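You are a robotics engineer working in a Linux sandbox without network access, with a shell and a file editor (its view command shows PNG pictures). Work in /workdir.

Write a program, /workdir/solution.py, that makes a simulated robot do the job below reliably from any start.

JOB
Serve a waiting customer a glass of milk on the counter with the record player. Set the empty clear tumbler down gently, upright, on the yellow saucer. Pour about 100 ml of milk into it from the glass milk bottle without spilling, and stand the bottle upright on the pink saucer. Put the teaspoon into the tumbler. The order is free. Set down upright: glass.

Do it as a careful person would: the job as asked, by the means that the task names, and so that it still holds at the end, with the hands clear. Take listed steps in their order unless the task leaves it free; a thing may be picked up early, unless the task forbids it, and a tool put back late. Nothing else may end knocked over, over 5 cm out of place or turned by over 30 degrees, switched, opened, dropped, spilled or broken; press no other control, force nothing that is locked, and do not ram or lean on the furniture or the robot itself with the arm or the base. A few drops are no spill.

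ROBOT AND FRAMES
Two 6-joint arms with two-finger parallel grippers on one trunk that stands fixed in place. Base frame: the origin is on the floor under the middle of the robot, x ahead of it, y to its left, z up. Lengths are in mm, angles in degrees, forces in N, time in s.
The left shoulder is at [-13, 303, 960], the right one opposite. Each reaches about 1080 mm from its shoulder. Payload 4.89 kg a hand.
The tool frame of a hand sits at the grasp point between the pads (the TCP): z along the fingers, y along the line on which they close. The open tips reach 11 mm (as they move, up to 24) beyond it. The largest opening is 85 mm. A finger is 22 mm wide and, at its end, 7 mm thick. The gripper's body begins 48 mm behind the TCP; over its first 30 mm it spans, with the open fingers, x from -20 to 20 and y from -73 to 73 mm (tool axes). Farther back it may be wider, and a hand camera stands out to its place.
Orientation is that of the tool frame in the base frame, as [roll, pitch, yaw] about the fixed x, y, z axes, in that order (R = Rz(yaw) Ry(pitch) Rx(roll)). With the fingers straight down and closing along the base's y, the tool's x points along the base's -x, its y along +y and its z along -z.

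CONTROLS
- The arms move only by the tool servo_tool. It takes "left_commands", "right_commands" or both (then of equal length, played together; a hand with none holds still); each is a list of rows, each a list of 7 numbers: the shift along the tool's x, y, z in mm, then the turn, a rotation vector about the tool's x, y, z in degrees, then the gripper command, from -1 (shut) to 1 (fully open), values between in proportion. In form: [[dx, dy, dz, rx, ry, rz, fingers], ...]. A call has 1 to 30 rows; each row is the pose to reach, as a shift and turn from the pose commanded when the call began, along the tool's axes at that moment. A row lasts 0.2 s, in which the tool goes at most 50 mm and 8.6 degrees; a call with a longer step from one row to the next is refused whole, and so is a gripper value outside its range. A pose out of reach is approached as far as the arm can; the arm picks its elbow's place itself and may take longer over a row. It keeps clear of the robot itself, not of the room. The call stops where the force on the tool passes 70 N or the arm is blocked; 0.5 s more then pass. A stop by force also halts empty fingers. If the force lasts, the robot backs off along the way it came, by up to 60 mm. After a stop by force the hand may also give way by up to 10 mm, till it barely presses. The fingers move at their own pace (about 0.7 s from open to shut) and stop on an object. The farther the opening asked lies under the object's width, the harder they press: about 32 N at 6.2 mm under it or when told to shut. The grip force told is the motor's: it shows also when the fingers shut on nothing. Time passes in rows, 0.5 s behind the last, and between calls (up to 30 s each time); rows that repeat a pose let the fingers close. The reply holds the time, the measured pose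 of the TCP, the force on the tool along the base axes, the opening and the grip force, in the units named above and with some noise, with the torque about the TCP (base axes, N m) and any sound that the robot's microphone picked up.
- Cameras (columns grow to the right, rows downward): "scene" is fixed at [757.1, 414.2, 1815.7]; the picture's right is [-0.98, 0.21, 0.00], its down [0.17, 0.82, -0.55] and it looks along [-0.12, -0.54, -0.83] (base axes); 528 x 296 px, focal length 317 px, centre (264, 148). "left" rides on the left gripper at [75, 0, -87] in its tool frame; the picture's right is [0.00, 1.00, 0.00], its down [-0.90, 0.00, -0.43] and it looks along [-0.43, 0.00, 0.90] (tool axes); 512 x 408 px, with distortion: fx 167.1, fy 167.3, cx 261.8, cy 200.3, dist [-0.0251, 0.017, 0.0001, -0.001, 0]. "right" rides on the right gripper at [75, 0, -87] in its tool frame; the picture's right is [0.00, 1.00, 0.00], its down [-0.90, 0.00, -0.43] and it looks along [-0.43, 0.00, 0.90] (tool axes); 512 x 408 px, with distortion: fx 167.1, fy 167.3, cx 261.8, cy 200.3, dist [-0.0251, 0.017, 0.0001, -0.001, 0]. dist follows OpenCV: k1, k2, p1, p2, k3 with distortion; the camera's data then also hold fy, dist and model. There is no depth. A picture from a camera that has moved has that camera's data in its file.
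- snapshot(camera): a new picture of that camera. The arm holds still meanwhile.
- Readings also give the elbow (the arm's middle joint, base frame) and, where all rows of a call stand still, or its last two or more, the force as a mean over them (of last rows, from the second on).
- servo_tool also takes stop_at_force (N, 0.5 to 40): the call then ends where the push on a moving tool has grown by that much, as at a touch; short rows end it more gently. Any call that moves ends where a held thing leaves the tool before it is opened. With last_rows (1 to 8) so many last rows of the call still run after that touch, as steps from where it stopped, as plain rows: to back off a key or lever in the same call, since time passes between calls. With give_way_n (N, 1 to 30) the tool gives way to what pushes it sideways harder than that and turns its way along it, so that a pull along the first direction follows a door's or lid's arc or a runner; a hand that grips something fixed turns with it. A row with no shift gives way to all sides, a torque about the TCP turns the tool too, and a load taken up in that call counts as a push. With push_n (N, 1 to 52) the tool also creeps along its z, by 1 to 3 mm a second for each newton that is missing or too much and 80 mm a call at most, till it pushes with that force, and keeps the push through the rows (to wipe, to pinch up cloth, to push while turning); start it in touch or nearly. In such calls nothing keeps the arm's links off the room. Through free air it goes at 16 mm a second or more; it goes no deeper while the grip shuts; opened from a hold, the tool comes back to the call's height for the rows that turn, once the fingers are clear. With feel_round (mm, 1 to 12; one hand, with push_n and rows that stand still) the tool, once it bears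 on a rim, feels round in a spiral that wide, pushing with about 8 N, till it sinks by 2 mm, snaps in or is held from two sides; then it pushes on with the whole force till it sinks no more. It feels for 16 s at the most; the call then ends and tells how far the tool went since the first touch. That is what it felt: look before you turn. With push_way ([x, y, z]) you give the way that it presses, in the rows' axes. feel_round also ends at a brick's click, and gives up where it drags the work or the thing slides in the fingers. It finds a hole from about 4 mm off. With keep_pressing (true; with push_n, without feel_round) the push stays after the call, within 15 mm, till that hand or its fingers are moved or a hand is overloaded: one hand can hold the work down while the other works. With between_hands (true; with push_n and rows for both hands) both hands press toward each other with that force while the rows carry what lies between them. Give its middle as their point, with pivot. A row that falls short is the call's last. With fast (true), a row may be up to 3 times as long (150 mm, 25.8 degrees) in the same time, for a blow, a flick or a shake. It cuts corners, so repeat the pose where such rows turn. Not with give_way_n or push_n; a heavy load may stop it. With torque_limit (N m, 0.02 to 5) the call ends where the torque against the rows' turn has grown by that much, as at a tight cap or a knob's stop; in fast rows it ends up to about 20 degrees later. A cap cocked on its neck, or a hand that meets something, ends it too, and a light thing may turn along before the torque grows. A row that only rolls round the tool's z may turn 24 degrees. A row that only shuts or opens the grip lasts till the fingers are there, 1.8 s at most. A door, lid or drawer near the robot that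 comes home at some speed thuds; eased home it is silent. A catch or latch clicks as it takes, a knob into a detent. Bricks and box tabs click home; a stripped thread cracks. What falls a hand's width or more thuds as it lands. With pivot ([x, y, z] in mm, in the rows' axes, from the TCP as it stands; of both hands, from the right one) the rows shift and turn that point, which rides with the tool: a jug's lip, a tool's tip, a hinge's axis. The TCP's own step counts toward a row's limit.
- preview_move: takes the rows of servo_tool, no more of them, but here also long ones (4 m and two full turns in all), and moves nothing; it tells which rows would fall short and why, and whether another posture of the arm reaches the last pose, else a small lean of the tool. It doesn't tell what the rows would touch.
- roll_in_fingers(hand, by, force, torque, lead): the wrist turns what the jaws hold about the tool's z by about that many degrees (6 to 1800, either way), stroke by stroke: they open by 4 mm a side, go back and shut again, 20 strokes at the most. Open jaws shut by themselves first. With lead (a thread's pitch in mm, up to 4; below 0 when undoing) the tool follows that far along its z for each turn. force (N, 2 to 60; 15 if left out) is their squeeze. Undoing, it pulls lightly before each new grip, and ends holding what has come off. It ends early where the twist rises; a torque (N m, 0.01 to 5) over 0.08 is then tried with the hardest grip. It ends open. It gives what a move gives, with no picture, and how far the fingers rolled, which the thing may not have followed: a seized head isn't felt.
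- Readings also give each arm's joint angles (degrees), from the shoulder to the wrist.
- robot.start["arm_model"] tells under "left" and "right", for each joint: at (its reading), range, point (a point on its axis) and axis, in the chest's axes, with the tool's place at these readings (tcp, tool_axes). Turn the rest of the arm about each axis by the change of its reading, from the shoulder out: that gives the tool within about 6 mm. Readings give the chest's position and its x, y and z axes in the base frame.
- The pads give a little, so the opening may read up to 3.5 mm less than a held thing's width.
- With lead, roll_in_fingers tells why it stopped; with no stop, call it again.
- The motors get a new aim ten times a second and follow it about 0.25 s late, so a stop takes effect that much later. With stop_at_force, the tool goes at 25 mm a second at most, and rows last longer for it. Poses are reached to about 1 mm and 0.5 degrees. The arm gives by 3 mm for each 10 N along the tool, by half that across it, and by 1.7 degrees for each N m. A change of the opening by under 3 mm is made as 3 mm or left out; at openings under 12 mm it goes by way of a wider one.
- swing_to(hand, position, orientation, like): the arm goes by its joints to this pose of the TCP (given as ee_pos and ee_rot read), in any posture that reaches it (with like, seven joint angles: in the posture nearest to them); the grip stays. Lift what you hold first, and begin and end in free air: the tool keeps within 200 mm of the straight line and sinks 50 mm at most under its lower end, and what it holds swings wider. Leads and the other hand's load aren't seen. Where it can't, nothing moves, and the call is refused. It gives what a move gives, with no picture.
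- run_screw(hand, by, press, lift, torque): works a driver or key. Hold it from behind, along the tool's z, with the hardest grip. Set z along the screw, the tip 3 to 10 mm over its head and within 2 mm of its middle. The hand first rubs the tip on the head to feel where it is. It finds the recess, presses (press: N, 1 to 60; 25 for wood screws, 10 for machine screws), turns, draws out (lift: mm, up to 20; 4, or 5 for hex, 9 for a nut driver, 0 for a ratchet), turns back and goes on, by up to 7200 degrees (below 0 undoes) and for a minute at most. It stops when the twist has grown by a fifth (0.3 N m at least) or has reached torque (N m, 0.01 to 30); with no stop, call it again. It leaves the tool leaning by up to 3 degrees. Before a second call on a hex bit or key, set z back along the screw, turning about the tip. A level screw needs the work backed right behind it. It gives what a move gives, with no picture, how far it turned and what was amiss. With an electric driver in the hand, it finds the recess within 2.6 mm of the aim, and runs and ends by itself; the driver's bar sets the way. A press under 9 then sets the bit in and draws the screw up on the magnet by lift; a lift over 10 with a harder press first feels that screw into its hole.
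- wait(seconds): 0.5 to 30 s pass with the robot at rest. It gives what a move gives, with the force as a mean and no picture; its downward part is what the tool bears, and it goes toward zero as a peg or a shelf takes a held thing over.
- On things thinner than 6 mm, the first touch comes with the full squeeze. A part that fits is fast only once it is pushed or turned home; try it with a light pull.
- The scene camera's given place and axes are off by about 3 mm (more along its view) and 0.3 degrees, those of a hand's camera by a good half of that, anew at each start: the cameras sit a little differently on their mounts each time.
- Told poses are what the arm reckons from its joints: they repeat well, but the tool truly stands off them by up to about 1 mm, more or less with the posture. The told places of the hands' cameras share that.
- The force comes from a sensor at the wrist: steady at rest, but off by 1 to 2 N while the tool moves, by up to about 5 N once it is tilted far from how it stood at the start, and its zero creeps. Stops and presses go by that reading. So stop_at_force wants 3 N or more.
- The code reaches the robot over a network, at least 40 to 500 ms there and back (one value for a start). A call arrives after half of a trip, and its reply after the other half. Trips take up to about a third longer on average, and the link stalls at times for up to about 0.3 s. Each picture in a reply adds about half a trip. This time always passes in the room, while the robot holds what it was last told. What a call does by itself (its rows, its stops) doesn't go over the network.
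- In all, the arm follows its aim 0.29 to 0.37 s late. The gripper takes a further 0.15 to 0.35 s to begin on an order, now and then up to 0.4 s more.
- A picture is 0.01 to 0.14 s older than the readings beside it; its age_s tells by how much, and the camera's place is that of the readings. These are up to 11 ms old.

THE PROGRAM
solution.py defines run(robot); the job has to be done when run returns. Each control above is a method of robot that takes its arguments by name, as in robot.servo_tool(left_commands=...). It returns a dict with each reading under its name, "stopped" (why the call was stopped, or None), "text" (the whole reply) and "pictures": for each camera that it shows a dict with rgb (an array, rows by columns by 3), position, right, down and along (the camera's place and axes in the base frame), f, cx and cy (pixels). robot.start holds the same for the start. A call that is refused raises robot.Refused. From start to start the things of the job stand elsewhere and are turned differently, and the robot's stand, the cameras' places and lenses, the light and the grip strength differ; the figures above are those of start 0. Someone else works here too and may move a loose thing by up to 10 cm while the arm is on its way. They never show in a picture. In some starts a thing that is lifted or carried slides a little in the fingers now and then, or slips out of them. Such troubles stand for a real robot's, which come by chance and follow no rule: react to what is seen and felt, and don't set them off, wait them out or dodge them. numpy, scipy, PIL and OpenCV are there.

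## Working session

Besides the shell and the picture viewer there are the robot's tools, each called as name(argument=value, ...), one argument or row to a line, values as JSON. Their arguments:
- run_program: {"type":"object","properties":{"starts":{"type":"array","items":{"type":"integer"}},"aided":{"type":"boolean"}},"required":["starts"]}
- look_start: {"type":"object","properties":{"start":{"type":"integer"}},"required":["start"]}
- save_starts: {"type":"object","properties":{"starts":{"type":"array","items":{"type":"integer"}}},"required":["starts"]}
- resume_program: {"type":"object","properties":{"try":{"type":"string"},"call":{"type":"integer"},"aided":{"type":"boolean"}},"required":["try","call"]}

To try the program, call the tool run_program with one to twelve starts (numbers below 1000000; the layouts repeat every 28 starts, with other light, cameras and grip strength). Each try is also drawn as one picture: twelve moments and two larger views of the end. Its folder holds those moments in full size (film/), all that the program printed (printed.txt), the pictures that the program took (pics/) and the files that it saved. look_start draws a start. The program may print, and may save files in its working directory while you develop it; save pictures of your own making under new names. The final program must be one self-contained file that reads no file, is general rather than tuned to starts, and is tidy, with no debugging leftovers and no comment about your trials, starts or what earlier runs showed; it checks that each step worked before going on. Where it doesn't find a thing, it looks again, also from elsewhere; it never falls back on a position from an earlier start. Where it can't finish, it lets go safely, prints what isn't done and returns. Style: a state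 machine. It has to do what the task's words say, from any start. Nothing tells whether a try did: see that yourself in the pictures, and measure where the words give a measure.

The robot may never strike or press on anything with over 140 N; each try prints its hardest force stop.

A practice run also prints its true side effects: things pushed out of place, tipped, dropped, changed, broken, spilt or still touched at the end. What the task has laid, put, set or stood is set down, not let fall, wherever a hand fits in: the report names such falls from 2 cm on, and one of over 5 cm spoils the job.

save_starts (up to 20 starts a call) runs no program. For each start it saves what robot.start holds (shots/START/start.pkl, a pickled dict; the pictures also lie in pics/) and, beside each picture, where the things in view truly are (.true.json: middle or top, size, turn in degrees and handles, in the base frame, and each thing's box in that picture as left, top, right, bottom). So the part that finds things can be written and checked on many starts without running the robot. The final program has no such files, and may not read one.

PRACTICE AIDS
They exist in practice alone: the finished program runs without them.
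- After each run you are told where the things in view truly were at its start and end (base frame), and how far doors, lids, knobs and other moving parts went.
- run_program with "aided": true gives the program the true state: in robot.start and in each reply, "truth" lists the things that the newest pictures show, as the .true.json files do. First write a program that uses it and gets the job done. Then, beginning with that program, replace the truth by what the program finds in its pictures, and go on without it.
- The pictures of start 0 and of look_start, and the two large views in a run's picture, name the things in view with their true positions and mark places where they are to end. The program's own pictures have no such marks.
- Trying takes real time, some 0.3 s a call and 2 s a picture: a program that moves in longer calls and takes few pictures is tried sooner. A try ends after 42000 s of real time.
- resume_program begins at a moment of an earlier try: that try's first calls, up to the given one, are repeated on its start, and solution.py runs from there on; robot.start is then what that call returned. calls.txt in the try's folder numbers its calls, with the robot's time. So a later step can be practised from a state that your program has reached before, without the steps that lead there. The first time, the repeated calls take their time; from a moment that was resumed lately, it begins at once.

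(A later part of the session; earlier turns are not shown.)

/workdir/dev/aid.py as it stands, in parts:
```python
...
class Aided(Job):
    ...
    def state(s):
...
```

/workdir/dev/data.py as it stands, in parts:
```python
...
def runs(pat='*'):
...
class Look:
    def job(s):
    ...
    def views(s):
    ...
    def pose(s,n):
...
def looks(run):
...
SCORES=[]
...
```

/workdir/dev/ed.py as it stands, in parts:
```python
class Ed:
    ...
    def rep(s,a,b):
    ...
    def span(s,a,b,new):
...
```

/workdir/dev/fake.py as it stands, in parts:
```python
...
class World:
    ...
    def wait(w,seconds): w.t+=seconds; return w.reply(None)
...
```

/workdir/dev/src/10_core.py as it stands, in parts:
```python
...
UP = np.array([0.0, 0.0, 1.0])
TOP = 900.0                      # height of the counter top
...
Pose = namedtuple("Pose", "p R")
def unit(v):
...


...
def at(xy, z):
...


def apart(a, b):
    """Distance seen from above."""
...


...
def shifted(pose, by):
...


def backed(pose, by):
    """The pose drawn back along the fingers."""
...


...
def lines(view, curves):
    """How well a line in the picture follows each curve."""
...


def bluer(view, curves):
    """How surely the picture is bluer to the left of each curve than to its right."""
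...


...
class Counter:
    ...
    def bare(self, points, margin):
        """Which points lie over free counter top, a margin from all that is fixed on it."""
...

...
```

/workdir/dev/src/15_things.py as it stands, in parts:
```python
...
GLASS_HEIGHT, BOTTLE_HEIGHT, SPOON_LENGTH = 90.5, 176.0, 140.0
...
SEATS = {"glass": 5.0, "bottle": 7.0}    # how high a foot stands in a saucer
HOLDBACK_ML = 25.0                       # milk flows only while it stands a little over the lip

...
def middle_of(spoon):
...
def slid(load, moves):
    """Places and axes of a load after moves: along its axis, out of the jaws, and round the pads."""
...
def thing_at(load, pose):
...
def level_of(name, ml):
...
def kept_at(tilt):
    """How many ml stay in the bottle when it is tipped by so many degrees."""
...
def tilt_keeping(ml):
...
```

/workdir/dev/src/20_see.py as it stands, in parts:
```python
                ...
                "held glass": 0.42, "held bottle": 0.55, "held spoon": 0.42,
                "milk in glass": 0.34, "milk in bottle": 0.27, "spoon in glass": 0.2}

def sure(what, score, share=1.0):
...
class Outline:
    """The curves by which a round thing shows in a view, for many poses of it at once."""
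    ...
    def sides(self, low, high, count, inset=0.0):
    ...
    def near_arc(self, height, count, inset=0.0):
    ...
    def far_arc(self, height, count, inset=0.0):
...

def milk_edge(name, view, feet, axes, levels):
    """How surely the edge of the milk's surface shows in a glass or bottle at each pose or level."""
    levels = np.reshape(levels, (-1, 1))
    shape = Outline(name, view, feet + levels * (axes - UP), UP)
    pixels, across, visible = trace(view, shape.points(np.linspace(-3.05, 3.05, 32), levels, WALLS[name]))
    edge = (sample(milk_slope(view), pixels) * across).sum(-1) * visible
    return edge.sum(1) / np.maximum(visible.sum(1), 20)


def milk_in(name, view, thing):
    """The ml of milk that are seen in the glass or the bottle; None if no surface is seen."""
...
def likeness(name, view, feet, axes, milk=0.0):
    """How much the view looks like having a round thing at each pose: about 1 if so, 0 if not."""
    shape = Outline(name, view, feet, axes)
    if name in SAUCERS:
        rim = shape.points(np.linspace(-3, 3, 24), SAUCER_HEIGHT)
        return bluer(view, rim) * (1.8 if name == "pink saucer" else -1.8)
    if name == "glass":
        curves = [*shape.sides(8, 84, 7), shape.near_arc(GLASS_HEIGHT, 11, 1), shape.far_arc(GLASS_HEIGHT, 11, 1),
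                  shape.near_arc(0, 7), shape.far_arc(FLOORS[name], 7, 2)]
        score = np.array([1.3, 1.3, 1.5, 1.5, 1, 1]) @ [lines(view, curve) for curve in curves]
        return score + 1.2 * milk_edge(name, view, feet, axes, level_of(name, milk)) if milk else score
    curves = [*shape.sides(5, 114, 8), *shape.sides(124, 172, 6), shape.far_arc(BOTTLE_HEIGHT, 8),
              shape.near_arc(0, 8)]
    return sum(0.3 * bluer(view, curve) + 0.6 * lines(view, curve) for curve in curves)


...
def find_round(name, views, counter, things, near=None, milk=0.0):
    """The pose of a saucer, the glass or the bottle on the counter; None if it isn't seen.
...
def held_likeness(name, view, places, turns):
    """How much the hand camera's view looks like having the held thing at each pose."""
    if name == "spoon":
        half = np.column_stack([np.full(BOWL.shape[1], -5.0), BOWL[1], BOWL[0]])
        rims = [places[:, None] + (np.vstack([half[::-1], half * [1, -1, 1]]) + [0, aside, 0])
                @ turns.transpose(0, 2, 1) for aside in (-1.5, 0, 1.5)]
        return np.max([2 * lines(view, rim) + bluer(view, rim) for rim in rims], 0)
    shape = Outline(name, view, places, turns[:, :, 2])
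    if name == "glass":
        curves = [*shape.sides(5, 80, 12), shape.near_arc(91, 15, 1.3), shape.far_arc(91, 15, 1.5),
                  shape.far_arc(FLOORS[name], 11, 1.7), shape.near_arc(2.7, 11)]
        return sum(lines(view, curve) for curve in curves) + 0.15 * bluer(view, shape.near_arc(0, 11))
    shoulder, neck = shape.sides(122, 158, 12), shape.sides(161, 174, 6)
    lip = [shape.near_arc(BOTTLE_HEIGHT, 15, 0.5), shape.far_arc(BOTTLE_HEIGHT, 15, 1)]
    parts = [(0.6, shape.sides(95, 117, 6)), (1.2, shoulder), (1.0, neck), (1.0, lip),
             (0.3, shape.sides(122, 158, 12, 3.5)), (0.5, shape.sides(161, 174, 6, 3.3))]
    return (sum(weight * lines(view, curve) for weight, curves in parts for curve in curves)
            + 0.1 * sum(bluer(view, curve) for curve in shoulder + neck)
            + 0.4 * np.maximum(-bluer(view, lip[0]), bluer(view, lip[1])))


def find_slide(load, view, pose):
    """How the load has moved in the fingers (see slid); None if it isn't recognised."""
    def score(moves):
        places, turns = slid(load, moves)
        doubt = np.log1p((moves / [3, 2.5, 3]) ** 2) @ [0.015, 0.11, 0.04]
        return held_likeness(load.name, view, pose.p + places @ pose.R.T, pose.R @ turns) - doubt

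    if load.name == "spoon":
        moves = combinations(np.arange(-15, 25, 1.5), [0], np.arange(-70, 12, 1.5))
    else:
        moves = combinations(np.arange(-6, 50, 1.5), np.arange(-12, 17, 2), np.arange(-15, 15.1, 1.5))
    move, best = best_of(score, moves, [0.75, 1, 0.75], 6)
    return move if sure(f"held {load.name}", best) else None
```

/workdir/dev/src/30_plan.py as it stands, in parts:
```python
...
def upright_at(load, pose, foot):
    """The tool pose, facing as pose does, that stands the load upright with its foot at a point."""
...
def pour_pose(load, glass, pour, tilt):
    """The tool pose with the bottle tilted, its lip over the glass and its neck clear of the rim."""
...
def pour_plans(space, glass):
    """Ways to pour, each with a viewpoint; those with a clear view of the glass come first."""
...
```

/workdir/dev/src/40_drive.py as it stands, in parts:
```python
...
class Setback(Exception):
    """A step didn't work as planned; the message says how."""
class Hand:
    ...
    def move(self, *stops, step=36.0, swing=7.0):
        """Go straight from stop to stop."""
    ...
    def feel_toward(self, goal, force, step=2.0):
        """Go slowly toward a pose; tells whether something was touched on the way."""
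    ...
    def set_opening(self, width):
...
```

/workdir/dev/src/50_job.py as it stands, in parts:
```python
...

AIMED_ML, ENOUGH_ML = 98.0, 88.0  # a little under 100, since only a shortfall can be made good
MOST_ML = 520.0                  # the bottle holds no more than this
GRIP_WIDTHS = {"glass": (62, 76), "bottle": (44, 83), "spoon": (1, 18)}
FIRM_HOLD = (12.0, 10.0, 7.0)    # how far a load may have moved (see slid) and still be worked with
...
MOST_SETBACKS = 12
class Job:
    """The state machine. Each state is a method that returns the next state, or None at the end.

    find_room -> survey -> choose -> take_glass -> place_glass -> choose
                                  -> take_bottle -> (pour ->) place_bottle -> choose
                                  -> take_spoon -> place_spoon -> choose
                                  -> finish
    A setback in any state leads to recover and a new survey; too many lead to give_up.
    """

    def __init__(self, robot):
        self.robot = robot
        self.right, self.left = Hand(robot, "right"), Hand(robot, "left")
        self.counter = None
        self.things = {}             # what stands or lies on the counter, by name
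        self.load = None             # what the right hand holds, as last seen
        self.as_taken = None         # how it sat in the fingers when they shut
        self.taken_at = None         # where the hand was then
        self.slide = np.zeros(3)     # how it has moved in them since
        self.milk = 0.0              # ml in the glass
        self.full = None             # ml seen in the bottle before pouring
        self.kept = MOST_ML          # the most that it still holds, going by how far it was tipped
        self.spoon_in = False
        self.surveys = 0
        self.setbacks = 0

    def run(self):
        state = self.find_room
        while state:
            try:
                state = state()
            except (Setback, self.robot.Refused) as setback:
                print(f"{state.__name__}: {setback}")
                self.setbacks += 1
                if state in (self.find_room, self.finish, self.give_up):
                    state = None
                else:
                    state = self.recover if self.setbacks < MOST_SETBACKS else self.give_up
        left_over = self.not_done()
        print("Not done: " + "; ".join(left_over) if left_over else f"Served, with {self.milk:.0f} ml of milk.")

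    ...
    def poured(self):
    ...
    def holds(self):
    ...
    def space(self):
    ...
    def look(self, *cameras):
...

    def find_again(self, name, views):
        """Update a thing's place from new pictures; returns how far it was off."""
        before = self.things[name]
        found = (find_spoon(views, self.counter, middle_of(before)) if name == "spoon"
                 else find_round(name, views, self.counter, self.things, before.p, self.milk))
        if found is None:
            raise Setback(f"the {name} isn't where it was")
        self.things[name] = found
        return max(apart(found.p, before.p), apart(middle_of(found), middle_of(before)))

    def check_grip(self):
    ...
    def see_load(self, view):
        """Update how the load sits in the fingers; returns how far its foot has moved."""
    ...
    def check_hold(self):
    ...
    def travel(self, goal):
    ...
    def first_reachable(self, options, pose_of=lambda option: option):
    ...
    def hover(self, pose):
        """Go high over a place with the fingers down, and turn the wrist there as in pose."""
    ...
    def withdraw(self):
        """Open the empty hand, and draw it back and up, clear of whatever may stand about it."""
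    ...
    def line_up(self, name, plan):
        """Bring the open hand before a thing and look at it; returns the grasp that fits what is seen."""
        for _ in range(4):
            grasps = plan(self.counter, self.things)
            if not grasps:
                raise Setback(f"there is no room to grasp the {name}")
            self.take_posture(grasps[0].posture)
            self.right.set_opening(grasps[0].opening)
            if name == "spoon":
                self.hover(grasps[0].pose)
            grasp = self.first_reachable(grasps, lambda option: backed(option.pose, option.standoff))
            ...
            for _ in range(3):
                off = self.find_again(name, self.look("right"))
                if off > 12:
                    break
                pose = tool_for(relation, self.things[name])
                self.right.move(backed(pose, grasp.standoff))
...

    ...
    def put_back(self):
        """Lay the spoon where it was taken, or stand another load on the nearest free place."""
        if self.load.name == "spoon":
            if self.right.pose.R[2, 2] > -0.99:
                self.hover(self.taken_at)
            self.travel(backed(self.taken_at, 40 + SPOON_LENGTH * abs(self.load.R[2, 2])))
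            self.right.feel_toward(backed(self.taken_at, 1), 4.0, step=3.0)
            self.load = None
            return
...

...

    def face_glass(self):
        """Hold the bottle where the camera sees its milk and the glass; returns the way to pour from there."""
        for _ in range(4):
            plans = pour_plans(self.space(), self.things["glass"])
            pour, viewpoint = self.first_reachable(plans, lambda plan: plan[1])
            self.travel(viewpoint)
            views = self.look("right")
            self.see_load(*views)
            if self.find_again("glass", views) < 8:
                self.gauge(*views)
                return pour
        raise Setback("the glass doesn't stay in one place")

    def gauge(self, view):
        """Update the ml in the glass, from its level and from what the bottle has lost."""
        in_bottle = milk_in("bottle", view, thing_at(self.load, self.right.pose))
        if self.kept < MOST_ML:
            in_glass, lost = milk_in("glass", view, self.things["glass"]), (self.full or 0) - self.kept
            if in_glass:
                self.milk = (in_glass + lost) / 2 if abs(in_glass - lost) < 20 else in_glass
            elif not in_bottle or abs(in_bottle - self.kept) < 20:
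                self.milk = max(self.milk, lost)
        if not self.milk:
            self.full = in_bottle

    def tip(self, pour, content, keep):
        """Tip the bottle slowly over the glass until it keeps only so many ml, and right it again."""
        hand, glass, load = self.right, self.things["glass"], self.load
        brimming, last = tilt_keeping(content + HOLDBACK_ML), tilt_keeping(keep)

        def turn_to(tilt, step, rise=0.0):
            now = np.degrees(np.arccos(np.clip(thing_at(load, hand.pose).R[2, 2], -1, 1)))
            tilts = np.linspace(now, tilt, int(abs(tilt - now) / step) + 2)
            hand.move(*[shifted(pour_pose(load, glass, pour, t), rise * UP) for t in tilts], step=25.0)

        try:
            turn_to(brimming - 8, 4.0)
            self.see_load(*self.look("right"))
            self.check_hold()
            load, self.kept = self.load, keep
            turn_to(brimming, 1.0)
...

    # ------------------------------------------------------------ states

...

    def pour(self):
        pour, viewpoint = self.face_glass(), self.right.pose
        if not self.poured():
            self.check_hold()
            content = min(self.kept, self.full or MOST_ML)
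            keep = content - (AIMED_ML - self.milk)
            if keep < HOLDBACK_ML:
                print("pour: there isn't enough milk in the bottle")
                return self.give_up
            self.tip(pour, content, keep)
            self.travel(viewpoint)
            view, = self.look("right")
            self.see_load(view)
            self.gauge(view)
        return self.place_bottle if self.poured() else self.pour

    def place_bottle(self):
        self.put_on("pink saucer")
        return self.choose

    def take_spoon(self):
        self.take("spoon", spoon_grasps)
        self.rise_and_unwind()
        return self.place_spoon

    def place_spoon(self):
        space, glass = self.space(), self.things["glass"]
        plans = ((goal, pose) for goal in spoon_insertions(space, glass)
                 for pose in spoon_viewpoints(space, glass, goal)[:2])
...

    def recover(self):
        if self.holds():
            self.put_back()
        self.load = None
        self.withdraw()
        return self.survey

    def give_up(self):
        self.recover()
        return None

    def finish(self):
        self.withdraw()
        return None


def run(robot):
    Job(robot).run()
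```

```bash
cd /workdir/dev; export OMP_NUM_THREADS=1 OPENBLAS_NUM_THREADS=1; cat > t30.py <<'E'
from t29 import *
def ev2(w,a,b,g,wo,wt,c=-2,show=False):
    E=[]
    for run,i,st,mv,t,foot,lip,true in D:
        sl=np.maximum(mv[:,:1],0); sc=np.array([3,a,b])+sl*[0,g[0],g[1]]
        s=sum(x*t[k] for k,x in w.items())-np.log1p(((mv-[0,c,0])/sc)**2)@[.015,wo,wt]
        k=s.argmax(); E.append([np.hypot(foot[k,0],foot[k,2]),np.hypot(lip[k,0],lip[k,2])])
        if show and E[-1][0]>4: print('    ',run,i,st,mv[k],true,foot[k])
    E=np.array(E); return np.r_[np.sqrt((E**2).mean(0)),E.max(0),np.percentile(E[:,0],95)]
for a,b,g,wo,wt in [(2.5,3,(0,0),.11,.04),(2.5,2,(.1,.2),.2,.1),(2.5,1.5,(.1,.25),.2,.1),(2,1.5,(.1,.25),.3,.1),(2,2,(.1,.1),.3,.2),(2,2,(0.1,0),.3,.15),(2.5,3,(0,0),.3,.2),(2.5,3,(0,0),.3,.1),(4,4,(0,0),.5,.3)]:
    print(a,b,g,wo,wt,ev2(base,a,b,g,wo,wt),ev2({**base,'midL':.4,'neckiL':1,'left':.5},a,b,g,wo,wt),ev2({**base,'midL':.4,'neckiL':1},a,b,g,wo,wt))
ev2({**base,'midL':.4,'neckiL':1},2.5,3,(0,0),.3,.2,show=True)
E
python t30.py
cat > t31.py <<'E'
from data import *
np.set_printoptions(precision=1,suppress=True,linewidth=200)
def mk(ins,ins2):
    def lk(name,view,feet,axes,milk=0):
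        shape=Outline(name,view,feet,axes)
        curves=[*shape.sides(5,114,8,ins),*shape.sides(124,172,6,ins),shape.far_arc(BOTTLE_HEIGHT,8,ins),shape.near_arc(0,8,ins2)]
        return sum(0.3*bluer(view,c)+0.6*lines(view,c) for c in curves)
    return lk
R={}
for run in runs('01*'):
    ll=[x for x in looks(run) if x.state[0]=='line_up' and 'take_bottle' in x.state]
    if not ll: continue
    l=ll[-1]; v=l.views()[0]; j=l.job(); tr=l.pose('bottle'); f=unit((tr.p-v.eye)*[1,1,0]); o=[]
    for key in [(0,0),(.5,.5),(1,1),(0,1.5),(0,3),(.5,2),(1,3)]:
        likeness=mk(*key); B=find_round('bottle',[v],l.counter,j.things,tr.p+[2,1,0]); e=B.p-tr.p
        R.setdefault(key,[]).append([e@f,np.cross(f,e)[2],SCORES[-1],milk_in('bottle',v,B)])
for k,x in R.items(): x=np.array(x); print(k,x[:,0],x[:,:3].mean(0).round(2).tolist(),x[:,:3].std(0).round(2).tolist(),x[-6:,3].round())
E
python t31.py
```

```text
2.5 3 (0, 0) 0.11 0.04 [ 3.18  2.16 11.5  14.65  5.65] [ 3.02  1.93 11.5  14.65  5.44] [ 3.03  1.94 11.5  14.65  5.44]
2.5 2 (0.1, 0.2) 0.2 0.1 [ 2.69  2.16  8.75 14.39  4.84] [ 2.4   1.85  6.49 14.39  4.32] [ 2.45  1.85  6.49 14.39  4.36]
2.5 1.5 (0.1, 0.25) 0.2 0.1 [ 2.45  2.1   8.75 14.39  4.56] [ 2.18  1.84  6.49 14.39  3.95] [ 2.23  1.84  6.49 14.39  4.22]
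2 1.5 (0.1, 0.25) 0.3 0.1 [ 3.28  2.44 11.5  14.65  6.2 ] [ 2.91  1.89 11.5  14.65  4.83] [ 2.91  1.89 11.5  14.65  4.83]
2 2 (0.1, 0.1) 0.3 0.2 [ 2.88  2.39  8.75 13.79  5.62] [ 2.7   2.37  8.75 13.79  5.43] [ 2.71  2.37  8.75 13.79  5.43]
2 2 (0.1, 0) 0.3 0.15 [ 3.22  2.4  12.61 13.37  5.85] [ 3.    2.36 12.61 13.37  5.44] [ 3.03  2.36 12.61 13.37  5.44]
2.5 3 (0, 0) 0.3 0.2 [ 2.91  2.19  8.75 12.58  5.67] [ 2.87  2.12 10.1  12.85  5.02] [ 2.9   2.12 10.1  12.85  5.02]
2.5 3 (0, 0) 0.3 0.1 [ 3.27  2.38 10.1  13.66  5.85] [ 3.02  2.16 10.1  13.66  5.43] [ 3.14  2.38 10.1  13.66  5.65]
4 4 (0, 0) 0.5 0.3 [ 2.77  2.2   8.75 12.58  5.43] [ 2.69  2.17  8.75 12.58  5.02] [ 2.74  2.17  8.75 12.58  5.02]
     010_5 53 take [19. -1. -1.] [18.79  3.45  1.5 ] [-1.23 -0.11 -5.48]
     010_5 56 put_back [18. -2. -1.] [18.37  3.19  0.5 ] [-0.49 -0.29 -4.85]
     010_5 113 put_on [ 8. -2.  4.] [ 7.51 -2.07  2.5 ] [0.47 0.13 4.28]
     010_9 53 take [ 0. -1. -3.] [ 0.19 -0.92  0.  ] [-0.59 -0.79 -4.6 ]
     011_12 56 face_glass [-1. -2.  2.] [-0.9  -3.86  0.25] [0.97 0.18 4.3 ]
     011_6 112 _tip [ 6. -2. -3.] [10.96 -1.92  3.75] [ 3.26  0.46 -9.56]
     011_6 137 pour [15. -3.  6.] [15.39 -0.63  4.25] [1.54 0.64 4.34]
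     008_20 54 tip [ 1. -1. -1.] [1.02 1.78 0.  ] [-0.73  0.05 -4.12]
     008_20 128 put_on [ 1. -1. -2.] [-0.12  1.84  0.25] [-2.22 -0.99 -6.1 ]
     008_22 59 tip [44. -2.  0.] [46.69 13.12 -0.25] [ 1.49 -6.03 -6.91]
     008_3 136 put_on [ 0. -2. -1.] [-0.49 -0.19  0.75] [-0.5  -0.55 -4.51]
     008_4 51 pour [ 0. -2. -2.] [-0.49  0.26  0.  ] [-0.46  0.08 -5.34]
     008_4 106 pour [ 1. -1. -2.] [1.4  0.16 0.  ] [ 0.39  0.09 -4.28]
     008_4 125 pour [ 2. -2. -1.] [ 1.81 -0.39  0.75] [-0.19  0.04 -4.34]
     007_2 132 put_on [23. -1.  0.] [16.7   0.34  4.75] [-7.48  0.16 -4.54]
(0, 0) [1.8 1.6 2.8 2.2 2.5 3.5 0.8 2.7 1.2 3.3 3.3 2.3 0.6] [2.22, -0.52, 1.17] [0.92, 0.93, 0.08] [242. 313. 273. 302. 241. 267.]
(0.5, 0.5) [1.8 1.6 2.8 2.2 2.5 3.5 0.8 2.7 1.2 3.3 3.3 2.3 0.6] [2.22, -0.52, 1.17] [0.92, 0.93, 0.08] [242. 313. 273. 302. 241. 267.]
(1, 1) [1.8 1.6 2.8 2.2 2.5 3.5 0.8 2.7 1.2 3.3 3.3 2.3 0.6] [2.22, -0.52, 1.17] [0.92, 0.93, 0.08] [242. 313. 273. 302. 241. 267.]
(0, 1.5) [1.8 1.6 2.8 2.2 2.5 3.5 0.8 2.7 1.2 3.3 3.3 2.3 0.6] [2.22, -0.52, 1.17] [0.92, 0.93, 0.08] [242. 313. 273. 302. 241. 267.]
(0, 3) [1.8 1.6 2.8 2.2 2.5 3.5 0.8 2.7 1.2 3.3 3.3 2.3 0.6] [2.22, -0.52, 1.17] [0.92, 0.93, 0.08] [242. 313. 273. 302. 241. 267.]
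(0.5, 2) [1.8 1.6 2.8 2.2 2.5 3.5 0.8 2.7 1.2 3.3 3.3 2.3 0.6] [2.22, -0.52, 1.17] [0.92, 0.93, 0.08] [242. 313. 273. 302. 241. 267.]
(1, 3) [1.8 1.6 2.8 2.2 2.5 3.5 0.8 2.7 1.2 3.3 3.3 2.3 0.6] [2.22, -0.52, 1.17] [0.92, 0.93, 0.08] [242. 313. 273. 302. 241. 267.]
```

```bash
cd /workdir/dev; export OMP_NUM_THREADS=1 OPENBLAS_NUM_THREADS=1; sed -i 's/^from data import \*/from data import *\nimport data/; s/likeness=mk(\*key)/data.likeness=mk(*key)/' t31.py; python t31.py
```

```text
(0, 0) [1.8 1.6 2.8 2.2 2.5 3.5 0.8 2.7 1.2 3.3 3.3 2.3 0.6] [2.22, -0.52, 1.17] [0.92, 0.93, 0.08] [242. 313. 273. 302. 241. 267.]
(0.5, 0.5) [ 1.1 -0.   1.8  2.1  0.5  2.4 -0.8  0.5 -0.2  1.8  1.9  1.2 -0.9] [0.88, -0.58, 1.18] [1.07, 1.0, 0.09] [252. 318. 279. 306. 245. 273.]
(1, 1) [-0.2 -1.9  0.6  0.8 -0.2  1.3 -1.3 -0.3 -2.5  0.6  0.7  0.5 -1.7] [-0.27, -0.62, 1.16] [1.15, 1.01, 0.1] [254. 324. 285. 310. 247. 276.]
(0, 1.5) [ 1.2  0.4  1.5  1.2  1.2  1.  -0.2  0.6 -0.3  1.8  2.   1.9 -1. ] [0.87, -0.43, 1.16] [0.89, 0.87, 0.08] [252. 318. 279. 306. 243. 273.]
(0, 3) [ 0.1 -2.  -0.1  0.1 -0.2 -1.9 -2.  -0.2 -1.9  0.7  0.7  0.3 -2.7] [-0.7, -0.37, 1.12] [1.15, 0.89, 0.08] [254. 321. 284. 311. 250. 279.]
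(0.5, 2) [-0.2 -0.5  0.5 -0.  -0.1  1.2 -1.2  0.  -1.1  0.8  0.9 -0.1 -1.8] [-0.12, -0.57, 1.18] [0.85, 0.93, 0.08] [253. 319. 284. 309. 251. 276.]
(1, 3) [-1.2 -2.6 -0.9 -1.1 -1.9 -0.6 -3.  -1.3 -3.1 -0.9 -0.3 -1.6 -3.1] [-1.67, -0.6, 1.17] [0.95, 0.96, 0.1] [257. 326. 289. 314. 256. 282.]
```

```bash
cd /workdir/dev; cp -r src src_bak_0103; cat > p1.py <<'E'
from ed import Ed
with Ed('src/15_things.py') as e:
    e.rep("HOLDBACK_ML = 25.0                       # milk flows only while it stands a little over the lip",
          "HOLDBACK_ML = 22.0                       # milk flows only while it stands a little over the lip")
with Ed('src/20_see.py') as e:
    e.rep('''                "milk in glass": 0.34, "milk in bottle": 0.27, "spoon in glass": 0.2}''',
          '''                "milk in glass": 0.34, "milk in bottle": 0.29, "rising milk": 0.55, "spoon in glass": 0.2}''')
    e.rep('''def milk_edge(name, view, feet, axes, levels):''','''def milk_edge(name, view, feet, axes, levels, count=64):''')
    e.rep('''np.linspace(-3.05, 3.05, 32), levels''','''np.linspace(-3.1, 3.1, count), levels''')
    e.rep('''np.maximum(visible.sum(1), 20)''','''np.maximum(visible.sum(1), 0.62 * count)''')
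    e.rep('''level_of(name, milk)) if milk''','''level_of(name, milk), 32) if milk''')
    e.rep('''    curves = [*shape.sides(5, 114, 8), *shape.sides(124, 172, 6), shape.far_arc(BOTTLE_HEIGHT, 8),
              shape.near_arc(0, 8)]''','''    curves = [*shape.sides(5, 114, 8, 0.5), *shape.sides(124, 172, 6, 0.5),
              shape.far_arc(BOTTLE_HEIGHT, 8, 0.5), shape.near_arc(0, 8, 2)]''')
    e.rep('''    parts = [(0.6, shape.sides(95, 117, 6)), (1.2, shoulder), (1.0, neck), (1.0, lip),
             (0.3, shape.sides(122, 158, 12, 3.5)), (0.5, shape.sides(161, 174, 6, 3.3))]''',
    '''    parts = [(0.4, shape.sides(50, 90, 8)), (0.6, shape.sides(95, 117, 6)), (1.2, shoulder), (1.0, neck),
             (1.0, lip), (0.3, shape.sides(122, 158, 12, 3.5)), (1.0, shape.sides(161, 174, 6, 3.3))]''')
    e.rep('''    """How the load has moved in the fingers (see slid); None if it isn't recognised."""
    def score(moves):
        places, turns = slid(load, moves)
        doubt = np.log1p((moves / [3, 2.5, 3]) ** 2) @ [0.015, 0.11, 0.04]
''','''    """How the load has moved in the fingers (see slid); None if it isn't recognised.

    The spoon swivels easily; a round thing hardly leans unless it has slid down as well.
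    """
    def score(moves):
        places, turns = slid(load, moves)
        usual = [3, 2.5, 1.5] + np.maximum(moves[:, :1], 0) * [0, 0.1, 0.25]
        doubt = np.log1p((moves / usual) ** 2) @ [0.015, 0.2, 0.03 if load.name == "spoon" else 0.1]
''')
with Ed('src/50_job.py') as e:
    e.rep('''AIMED_ML, ENOUGH_ML = 98.0, 88.0  # a little under 100, since only a shortfall can be made good
MOST_ML = 520.0                  # the bottle holds no more than this
''','''AIMED_ML, ENOUGH_ML = 100.0, 88.0
EBB_ML = 9.0                     # so much still runs out of the bottle once its tipping stops
MOST_ML = 520.0                  # it holds no more than this
''')
    e.rep('''    A setback in any state leads to recover and a new survey; too many lead to give_up.
''','''    A setback in any state leads to recover and a new survey; a setback there leads to let_go.
    After too many setbacks the machine ends, with empty hands.
''')
    e.rep('''        self.full = None             # ml seen in the bottle before pouring
''','''        self.full = None             # ml seen in the bottle when it was last taken
''')
    e.rep('''                if state in (self.find_room, self.finish, self.give_up):
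                    state = None
                else:
                    state = self.recover if self.setbacks < MOST_SETBACKS else self.give_up
''','''                ends = state in (self.find_room, self.finish, self.let_go)
                state = None if ends else self.let_go if state == self.recover else self.recover
''')
    e.rep('''    def find_again(self, name, views):
        """Update a thing's place from new pictures; returns how far it was off."""''',
    '''    def find_again(self, name, views, weight=0.4):
        """Update a thing's place from new pictures; returns how far it was off.

        Where the old place and the new one agree, the new one counts with a given weight.
        """''')
    e.rep('''        self.things[name] = found
        return max(apart(found.p, before.p), apart(middle_of(found), middle_of(before)))
''','''        off = max(apart(found.p, before.p), apart(middle_of(found), middle_of(before)))
        self.things[name] = found if off > 8 else shifted(found, (1 - weight) * (before.p - found.p))
        return off
''')
    e.rep('''                off = self.find_again(name, self.look("right"))
                if off > 12:
                    break
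''','''                view, = self.look("right")
                off = self.find_again(name, [view], weight=1.0)
                if off > 12:
                    break
                if name == "bottle":
                    self.full = milk_in(name, view, self.things[name]) or self.full
''')
    e.rep('''            if self.right.pose.R[2, 2] > -0.99:
                self.hover(self.taken_at)
            self.travel(backed(self.taken_at, 40 + SPOON_LENGTH * abs(self.load.R[2, 2])))
            self.right.feel_toward(backed(self.taken_at, 1), 4.0, step=3.0)
''','''            if self.right.pose.p[2] > TOP + 100:
                self.hover(self.taken_at)
            self.right.feel_toward(backed(self.taken_at, 1), 4.0, step=4.0)
''')
    e.span('''    def face_glass(self):''','''    # ------------------------------------------------------------ states''','''    def face_glass(self):
        """Hold the bottle where the camera sees the glass beside it; returns the way to pour from there."""
        for _ in range(4):
            plans = pour_plans(self.space(), self.things["glass"])
            pour, viewpoint = self.first_reachable(plans, lambda plan: plan[1])
            self.travel(viewpoint)
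            view, = self.look("right")
            self.see_load(view)
            if self.find_again("glass", [view]) < 8:
                self.gauge(view)
                return pour
        raise Setback("the glass doesn't stay in one place")

    def gauge(self, view):
        """Update the ml in the glass from its level, once the bottle has been tipped over it."""
        seen = milk_in("glass", view, self.things["glass"]) if self.kept < MOST_ML else None
        if seen:
            self.milk = (seen + self.milk) / 2 if abs(seen - self.milk) < 20 else seen

    def tilt_to(self, pour, load, tilt, step, rise=0.0):
        now = np.degrees(np.arccos(np.clip(thing_at(load, self.right.pose).R[2, 2], -1, 1)))
        tilts = np.linspace(now, tilt, int(abs(tilt - now) / step) + 2)[1:]
        poses = [pour_pose(load, self.things["glass"], pour, each) for each in tilts]
        self.right.move(*[shifted(pose, rise * UP) for pose in poses], step=25.0)

    def fill(self, pour, content, tilt):
        """Tip the bottle on bit by bit, watching the level in the glass, until that holds enough.

        The milk in both together stays the same; each picture adds to the evidence of how much it is.
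        """
        load, slide = self.load, self.slide[0]
        total, known = self.milk + content, bool(self.full or self.milk)
        totals = np.arange(0, total + 70)
        evidence = np.zeros(len(totals))
        while (last := tilt_keeping(total - AIMED_ML)) > tilt + 0.05:
            tilt = min(tilt + 0.6, last)
            self.kept = min(self.kept, kept_at(tilt))
            content = min(content, self.kept)
            self.tilt_to(pour, load, tilt, 0.3)
            view, = self.look("right")
            amounts = totals - content - EBB_ML
            edges = milk_edge("glass", view, self.things["glass"].p, UP, level_of("glass", amounts))
            evidence = 0.75 * evidence + edges * (amounts > 20) * (amounts < 200)
            if sure("rising milk", evidence.max()):
                total, known = float(totals[evidence.argmax()]), True
            if known:
                self.milk = total - content
            self.see_load(view)
            if abs(self.slide[0] - slide) > 10:
                raise Setback("the bottle has slid in the fingers")
        self.right.wait(5.0)
        self.tilt_to(pour, load, tilt - 12, 6.0)
        self.right.wait(1.5)

''')
    e.span('''    def pour(self):''','''    def place_bottle(self):''','''    def pour(self):
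        pour, viewpoint = self.face_glass(), self.right.pose
        if self.poured():
            return self.place_bottle
        self.check_hold()
        content = min(self.kept, self.full or MOST_ML)
        if content < AIMED_ML - self.milk + HOLDBACK_ML:
            self.setbacks = MOST_SETBACKS
            raise Setback("there isn't enough milk in the bottle")
        load, brimming = self.load, tilt_keeping(content + 2 * HOLDBACK_ML)
        try:
            self.tilt_to(pour, load, brimming - 7, 4.0)
            self.see_load(*self.look("right"))
            self.check_hold()
            load = self.load
            self.tilt_to(pour, load, brimming, 1.0)
            self.fill(pour, content, brimming)
        except Setback:
            self.tilt_to(pour, load, 0, 4.0, rise=50.0)
            raise
        self.tilt_to(pour, load, 0, 4.0)
        self.travel(viewpoint)
        view, = self.look("right")
        self.see_load(view)
        self.gauge(view)
        return self.place_bottle if self.poured() else self.pour

''')
    e.span('''    def recover(self):''','''    def finish(self):''','''    def recover(self):
        if self.holds():
            self.put_back()
        self.load = None
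        self.withdraw()
        return self.survey if self.setbacks < MOST_SETBACKS else None

    def let_go(self):
        """With no way planned, lower the load where it is and feel the way back from it."""
        hand = self.right
        if self.holds():
            held = thing_at(self.load, hand.pose)
            if not self.counter.bare(held.p, 45):
                raise Setback(f"there is no free counter under the {self.load.name}")
            if self.load.name != "spoon":
                hand.move(upright_at(self.load, hand.pose, held.p), step=8.0, swing=3.0)
            hand.feel_toward(Pose(at(hand.pose.p, TOP), hand.pose.R), 4.0, step=3.0)
            hand.set_opening(hand.opening + 20)
        self.load = None
        hand.feel_toward(backed(hand.pose, 70), 9.0, step=5.0)
        hand.feel_toward(Pose(at(hand.pose.p, TOP + 270), hand.pose.R), 9.0, step=5.0)
        return self.survey if self.setbacks < MOST_SETBACKS else None

''')
E
cat ed.py; python p1.py; grep -n "def finish" -B3 -A8 src/50_job.py; cat fake.py; cat t_wrap.py
```

```text
class Ed:
    def __init__(s,p): s.p='/workdir/dev/'+p; s.s=open(s.p).read()
    def rep(s,a,b):
        assert s.s.count(a)==1,(s.s.count(a),a)
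        s.s=s.s.replace(a,b); return s
    def span(s,a,b,new):
        i=s.s.index(a); j=s.s.index(b,i) if b else len(s.s); s.s=s.s[:i]+new+s.s[j:]; return s
    def __enter__(s): return s
    def __exit__(s,t,*a):
        if t is None: open(s.p,'w').write(s.s)
490-        hand.feel_toward(Pose(at(hand.pose.p, TOP + 270), hand.pose.R), 9.0, step=5.0)
491-        return self.survey if self.setbacks < MOST_SETBACKS else None
492-
493:    def finish(self):
494-        self.withdraw()
495-        return None
496-
497-
498-def run(robot):
499-    Job(robot).run()
# kinematic stand-in for the robot: tests planner and state machine without pictures
import sys,time,glob,pickle,traceback,warnings; warnings.simplefilter("ignore")
from common import truth
for f in sorted(glob.glob('/workdir/dev/src/*.py')): exec(compile(open(f).read(),f,'exec'))
np.set_printoptions(precision=1,suppress=True,linewidth=200)
OFF={2:(50,0),3:(0,-50),4:(50,0),6:(0,50),11:(0,50),12:(50,-50),16:(0,-50),19:(50,0),21:(0,-50),22:(0,-50),23:(0,50),24:(0,-50),26:(50,-50),27:(50,0)}
def true_counter(s):
    s%=28
    if s==20: o=turn(UP,-45)@[560,370,0]; return Counter(o[0],o[1],-45)
    a=OFF.get(s,(0,0)); return Counter(560+a[0],70+a[1],0)
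def true_things(s):
    th=truth(s%28); c=true_counter(s); g=lambda n:[t for t in th if t['name']==n]
    sa=sorted(g('saucer'),key=lambda t:c.to_own(t['centre'])[1]); sp=g('teaspoon')[0]; S=lambda t:standing(at(t['centre'],TOP))
    return {'glass':S(g('glass')[0]),'bottle':S(g('milk bottle')[0]),'yellow saucer':S(sa[0]),'pink saucer':S(sa[-1]),'spoon':lying(sp['centre'],sp['yaw']+180)}
class World:
    Refused=KeyError
    def __init__(w,s,seed):
        w.rng=np.random.default_rng(seed*100+s); w.c=true_counter(s); w.th=true_things(s); st=pickle.load(open(f'/workdir/shots/{s%28}/start.pkl','rb'))
        w.P={h:Pose(np.array(st[h+'_ee_pos'],float),Rotation.from_euler('xyz',st[h+'_ee_rot'],degrees=True).as_matrix()) for h in('left','right')}
        w.post=1; w.open=85.; w.load=None; w.t=0; w.bottle=w.rng.uniform(250,330); w.milk=0; w.ev=[]; w.spoon_in=False; w.pics=0; w.worst=(99,'')
        w.mover=w.rng.choice(list(w.th)) if seed and w.rng.random()<.6 else None; w.slides=(w.rng.random()<.5)*2 if seed else 0
        w.start=w.reply(None); w.start['pictures']={k:None for k in('left','right','scene')}
    def reply(w,stop):
        r={'stopped':stop,'clock':w.t,'text':''}
        for h,P in w.P.items():
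            r[h+'_ee_pos']=P.p; r[h+'_ee_rot']=Rotation.from_matrix(P.R).as_euler('xyz',degrees=True); r[h+'_grip_width']=w.open if h=='right' else 85; r[h+'_joint angles']=[0,0,0,0,0,90*(w.post if h=='right' else 1),0]
        return r
    def move_thing(w,n):
        for _ in range(200):
            d=w.rng.uniform(60,100)*heading(w.rng.uniform(0,360)); T=shifted(w.th[n],d); ps=np.array(posts_of(n,T)); b=np.c_[ps[:,:2],np.full(len(ps),TOP+5),ps[:,2]]
            others=np.array([p for k,t in w.th.items() if k!=n for p in posts_of(k,t)],float)
            if all(w.c.bare(x[:3],x[3]+8) for x in b) and post_gaps(b,others).min()>10: w.th[n]=T; w.ev.append(f'moved {n} {d[:2]}'); return
    def servo_tool(w,left_commands=None,right_commands=None,stop_at_force=None):
        h='left' if left_commands else 'right'; rows=np.array(left_commands or right_commands); O=w.P[h]; assert len(rows)<=30; w.t+=.7
        for row in rows:
            N=Pose(O.p+O.R@row[:3],O.R@Rotation.from_rotvec(row[3:6],degrees=True).as_matrix()); P=w.P[h]; w.t+=.2
            assert np.linalg.norm(N.p-P.p)<=50 and Rotation.from_matrix(P.R.T@N.R).magnitude()<=np.radians(8.6)
            if h=='left': w.P[h]=N; continue
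            st=[f.name for f in traceback.extract_stack()[-6:-2]]
            if not solve_arm('right',*N,w.post)[1]: w.ev.append(f'UNREACHABLE {st}')
            if stop_at_force and N.p[2]<P.p[2]:
                if w.load and w.load.name!='spoon':
                    f=thing_at(w.load,N).p
                    if f[2]<resting(w.load.name,f[None,:2],w.th)[0][0,2]: return w.reply('touch')
                elif N.R[2,2]<-.99 and N.p[2]<TOP+23.5: return w.reply('touch')
            w.P[h]=N; want=(row[6]+1)*42.5
            if w.load and want>w.open+3:
                T=thing_at(w.load,N); n=w.load.name; w.load=None
                if n=='spoon' and apart(T.p,w.th['glass'].p)<25: w.spoon_in=True
                elif n=='spoon': w.th[n]=lying(middle_of(T),bearing(T.R[:,2]))
                else: f,a=resting(n,T.p[None,:2],w.th); w.th[n]=standing(f[0],a[0])
            if not w.load:
                if want==0 and w.open>0:
                    for n in('glass','bottle','spoon'):
                        if n in w.th:
                            L=holding(n,w.th[n],N); s=-L.p@L.R[:,2]
                            if np.linalg.norm(L.p+s*L.R[:,2])<22 and 0<s<180: w.load=centred(L); del w.th[n]; want=9 if n=='spoon' else 2*float(radius_of(n,s))-1
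                w.open=want
            if w.mover in w.th and np.linalg.norm(w.th[w.mover].p+45*UP-N.p)<170: w.move_thing(w.mover); w.mover=None
            if w.load and w.slides and w.load.name!='spoon' and not stop_at_force and w.rng.random()<.012 and thing_at(w.load,N).R[2,2]>.5:
                w.slides-=1; m=np.array([[min(w.rng.uniform(5,25 if w.load.name=='glass' else 45),max(0,thing_at(w.load,N).p[2]-TOP-15)),0,w.rng.normal()*3]]); p,R=slid(w.load,m); w.load=Load(w.load.name,p[0],R[0]); w.ev.append(f'slide {w.load.name} {m[0]} in {st[-3:]}')
            if w.load and w.load.name=='bottle':
                T=thing_at(w.load,N); k=kept_at(max(5,np.degrees(np.arccos(min(1,T.R[2,2])))))
                if k<w.bottle: w.milk+=w.bottle-k; w.bottle=k
            if not stop_at_force and not {'put_down','take','place_spoon'}&set(st[-3:]) and 'tip' not in st:
                r=Space(w.c,w.th,'right',w.post,w.open,w.load).room([N])[0]; w.worst=min(w.worst,(round(r,1),str(st[-3:])))
        return w.reply(None)
    def swing_to(w,hand,position,like,orientation):
        w.P[hand]=Pose(np.array(position),Rotation.from_euler('xyz',orientation,degrees=True).as_matrix()); w.post=1 if like[5]>0 else -1; w.t+=4; return w.reply(None)
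    def wait(w,seconds): w.t+=seconds; return w.reply(None)
W=None
def _round(name,views,counter,things,near=None,milk=0): return shifted(W.th[name],W.rng.normal(size=3)*[1,1,0]) if name in W.th else None
def _slide(load,view,pose):
    r=least_squares(lambda m:np.r_[slid(load,m[None])[0][0]-W.load.p,50*(slid(load,m[None])[1][0][:,2]-W.load.R[:,2])],[0,0,0.]); return r.x+W.rng.normal(size=3)*.7
from scipy.optimize import least_squares
find_round=_round; find_spoon=lambda v,c,near=None:W.th.get('spoon'); find_slide=_slide; handle_shows=lambda v,g:W.spoon_in
milk_in=lambda n,v,t:(W.bottle if n=='bottle' else W.milk) or None
find_counter=lambda v:W.c; refine_counter=lambda v,c,a,b:c; camera_shift=lambda v,p:np.zeros(3)
Job.view=lambda s,c,p:None
def _look(s,*c): W.pics+=len(c); return [None]*len(c)
Job.look=_look
def one(s,seed):
    global W,print
    W=World(s,seed); j=Job(W); out=[]; t=time.time(); print=lambda *a:out.append(' '.join(map(str,a)))
    tip=j.tip; j.tip=lambda pour,*a:(out.append('pour %d/%d hid %.2f'%(pour.yaw,pour.side,j.space().hidden(j.right.pose,j.things['glass']))),tip(pour,*a))
    take=j.take; j.take=lambda n,p:(out.append(p.__name__[:-7]),take(n,p))
    fa=j.find_again; j.find_again=lambda n,v:(out.append('sp hid %.2f'%j.space().hidden(j.right.pose,j.things['glass'])) if j.load and j.load.name=='spoon' and j.space().hidden(j.right.pose,j.things['glass'])>.1 else 0,fa(n,v))[1]
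    try: j.run()
    except Exception: out.append(traceback.format_exc())
    del print
    ok=not j.not_done() and W.spoon_in
    print(s,seed,'OK ' if ok else 'FAIL','t%d p%d cpu%d'%(W.t,W.pics,time.time()-t),'ml %.0f'%W.milk,W.worst if W.worst[0]<3 else W.worst[0],'|',' / '.join(o for o in out if not o.startswith('Served')),'|',*W.ev[:4],flush=True)
    return j
if __name__=='__main__':
    for seed in eval(sys.argv[1]):
        for s in eval(sys.argv[2]): one(s,seed)
import fake
g=vars(fake); exec(open('logwrap.py').read(),g); exec(open('aid.py').read(),g)
fake.W=fake.World(8,1); fake.W.start['truth']=[{'name':n,'centre':[700,0,900],'tilt':0} for n in('glass','milk bottle','teaspoon','saucer')]
fake.Logged.save=lambda s:None
fake.Aided.truth=lambda s,n,p:fake.W.start['truth'][0]
fake.run(fake.W)
```

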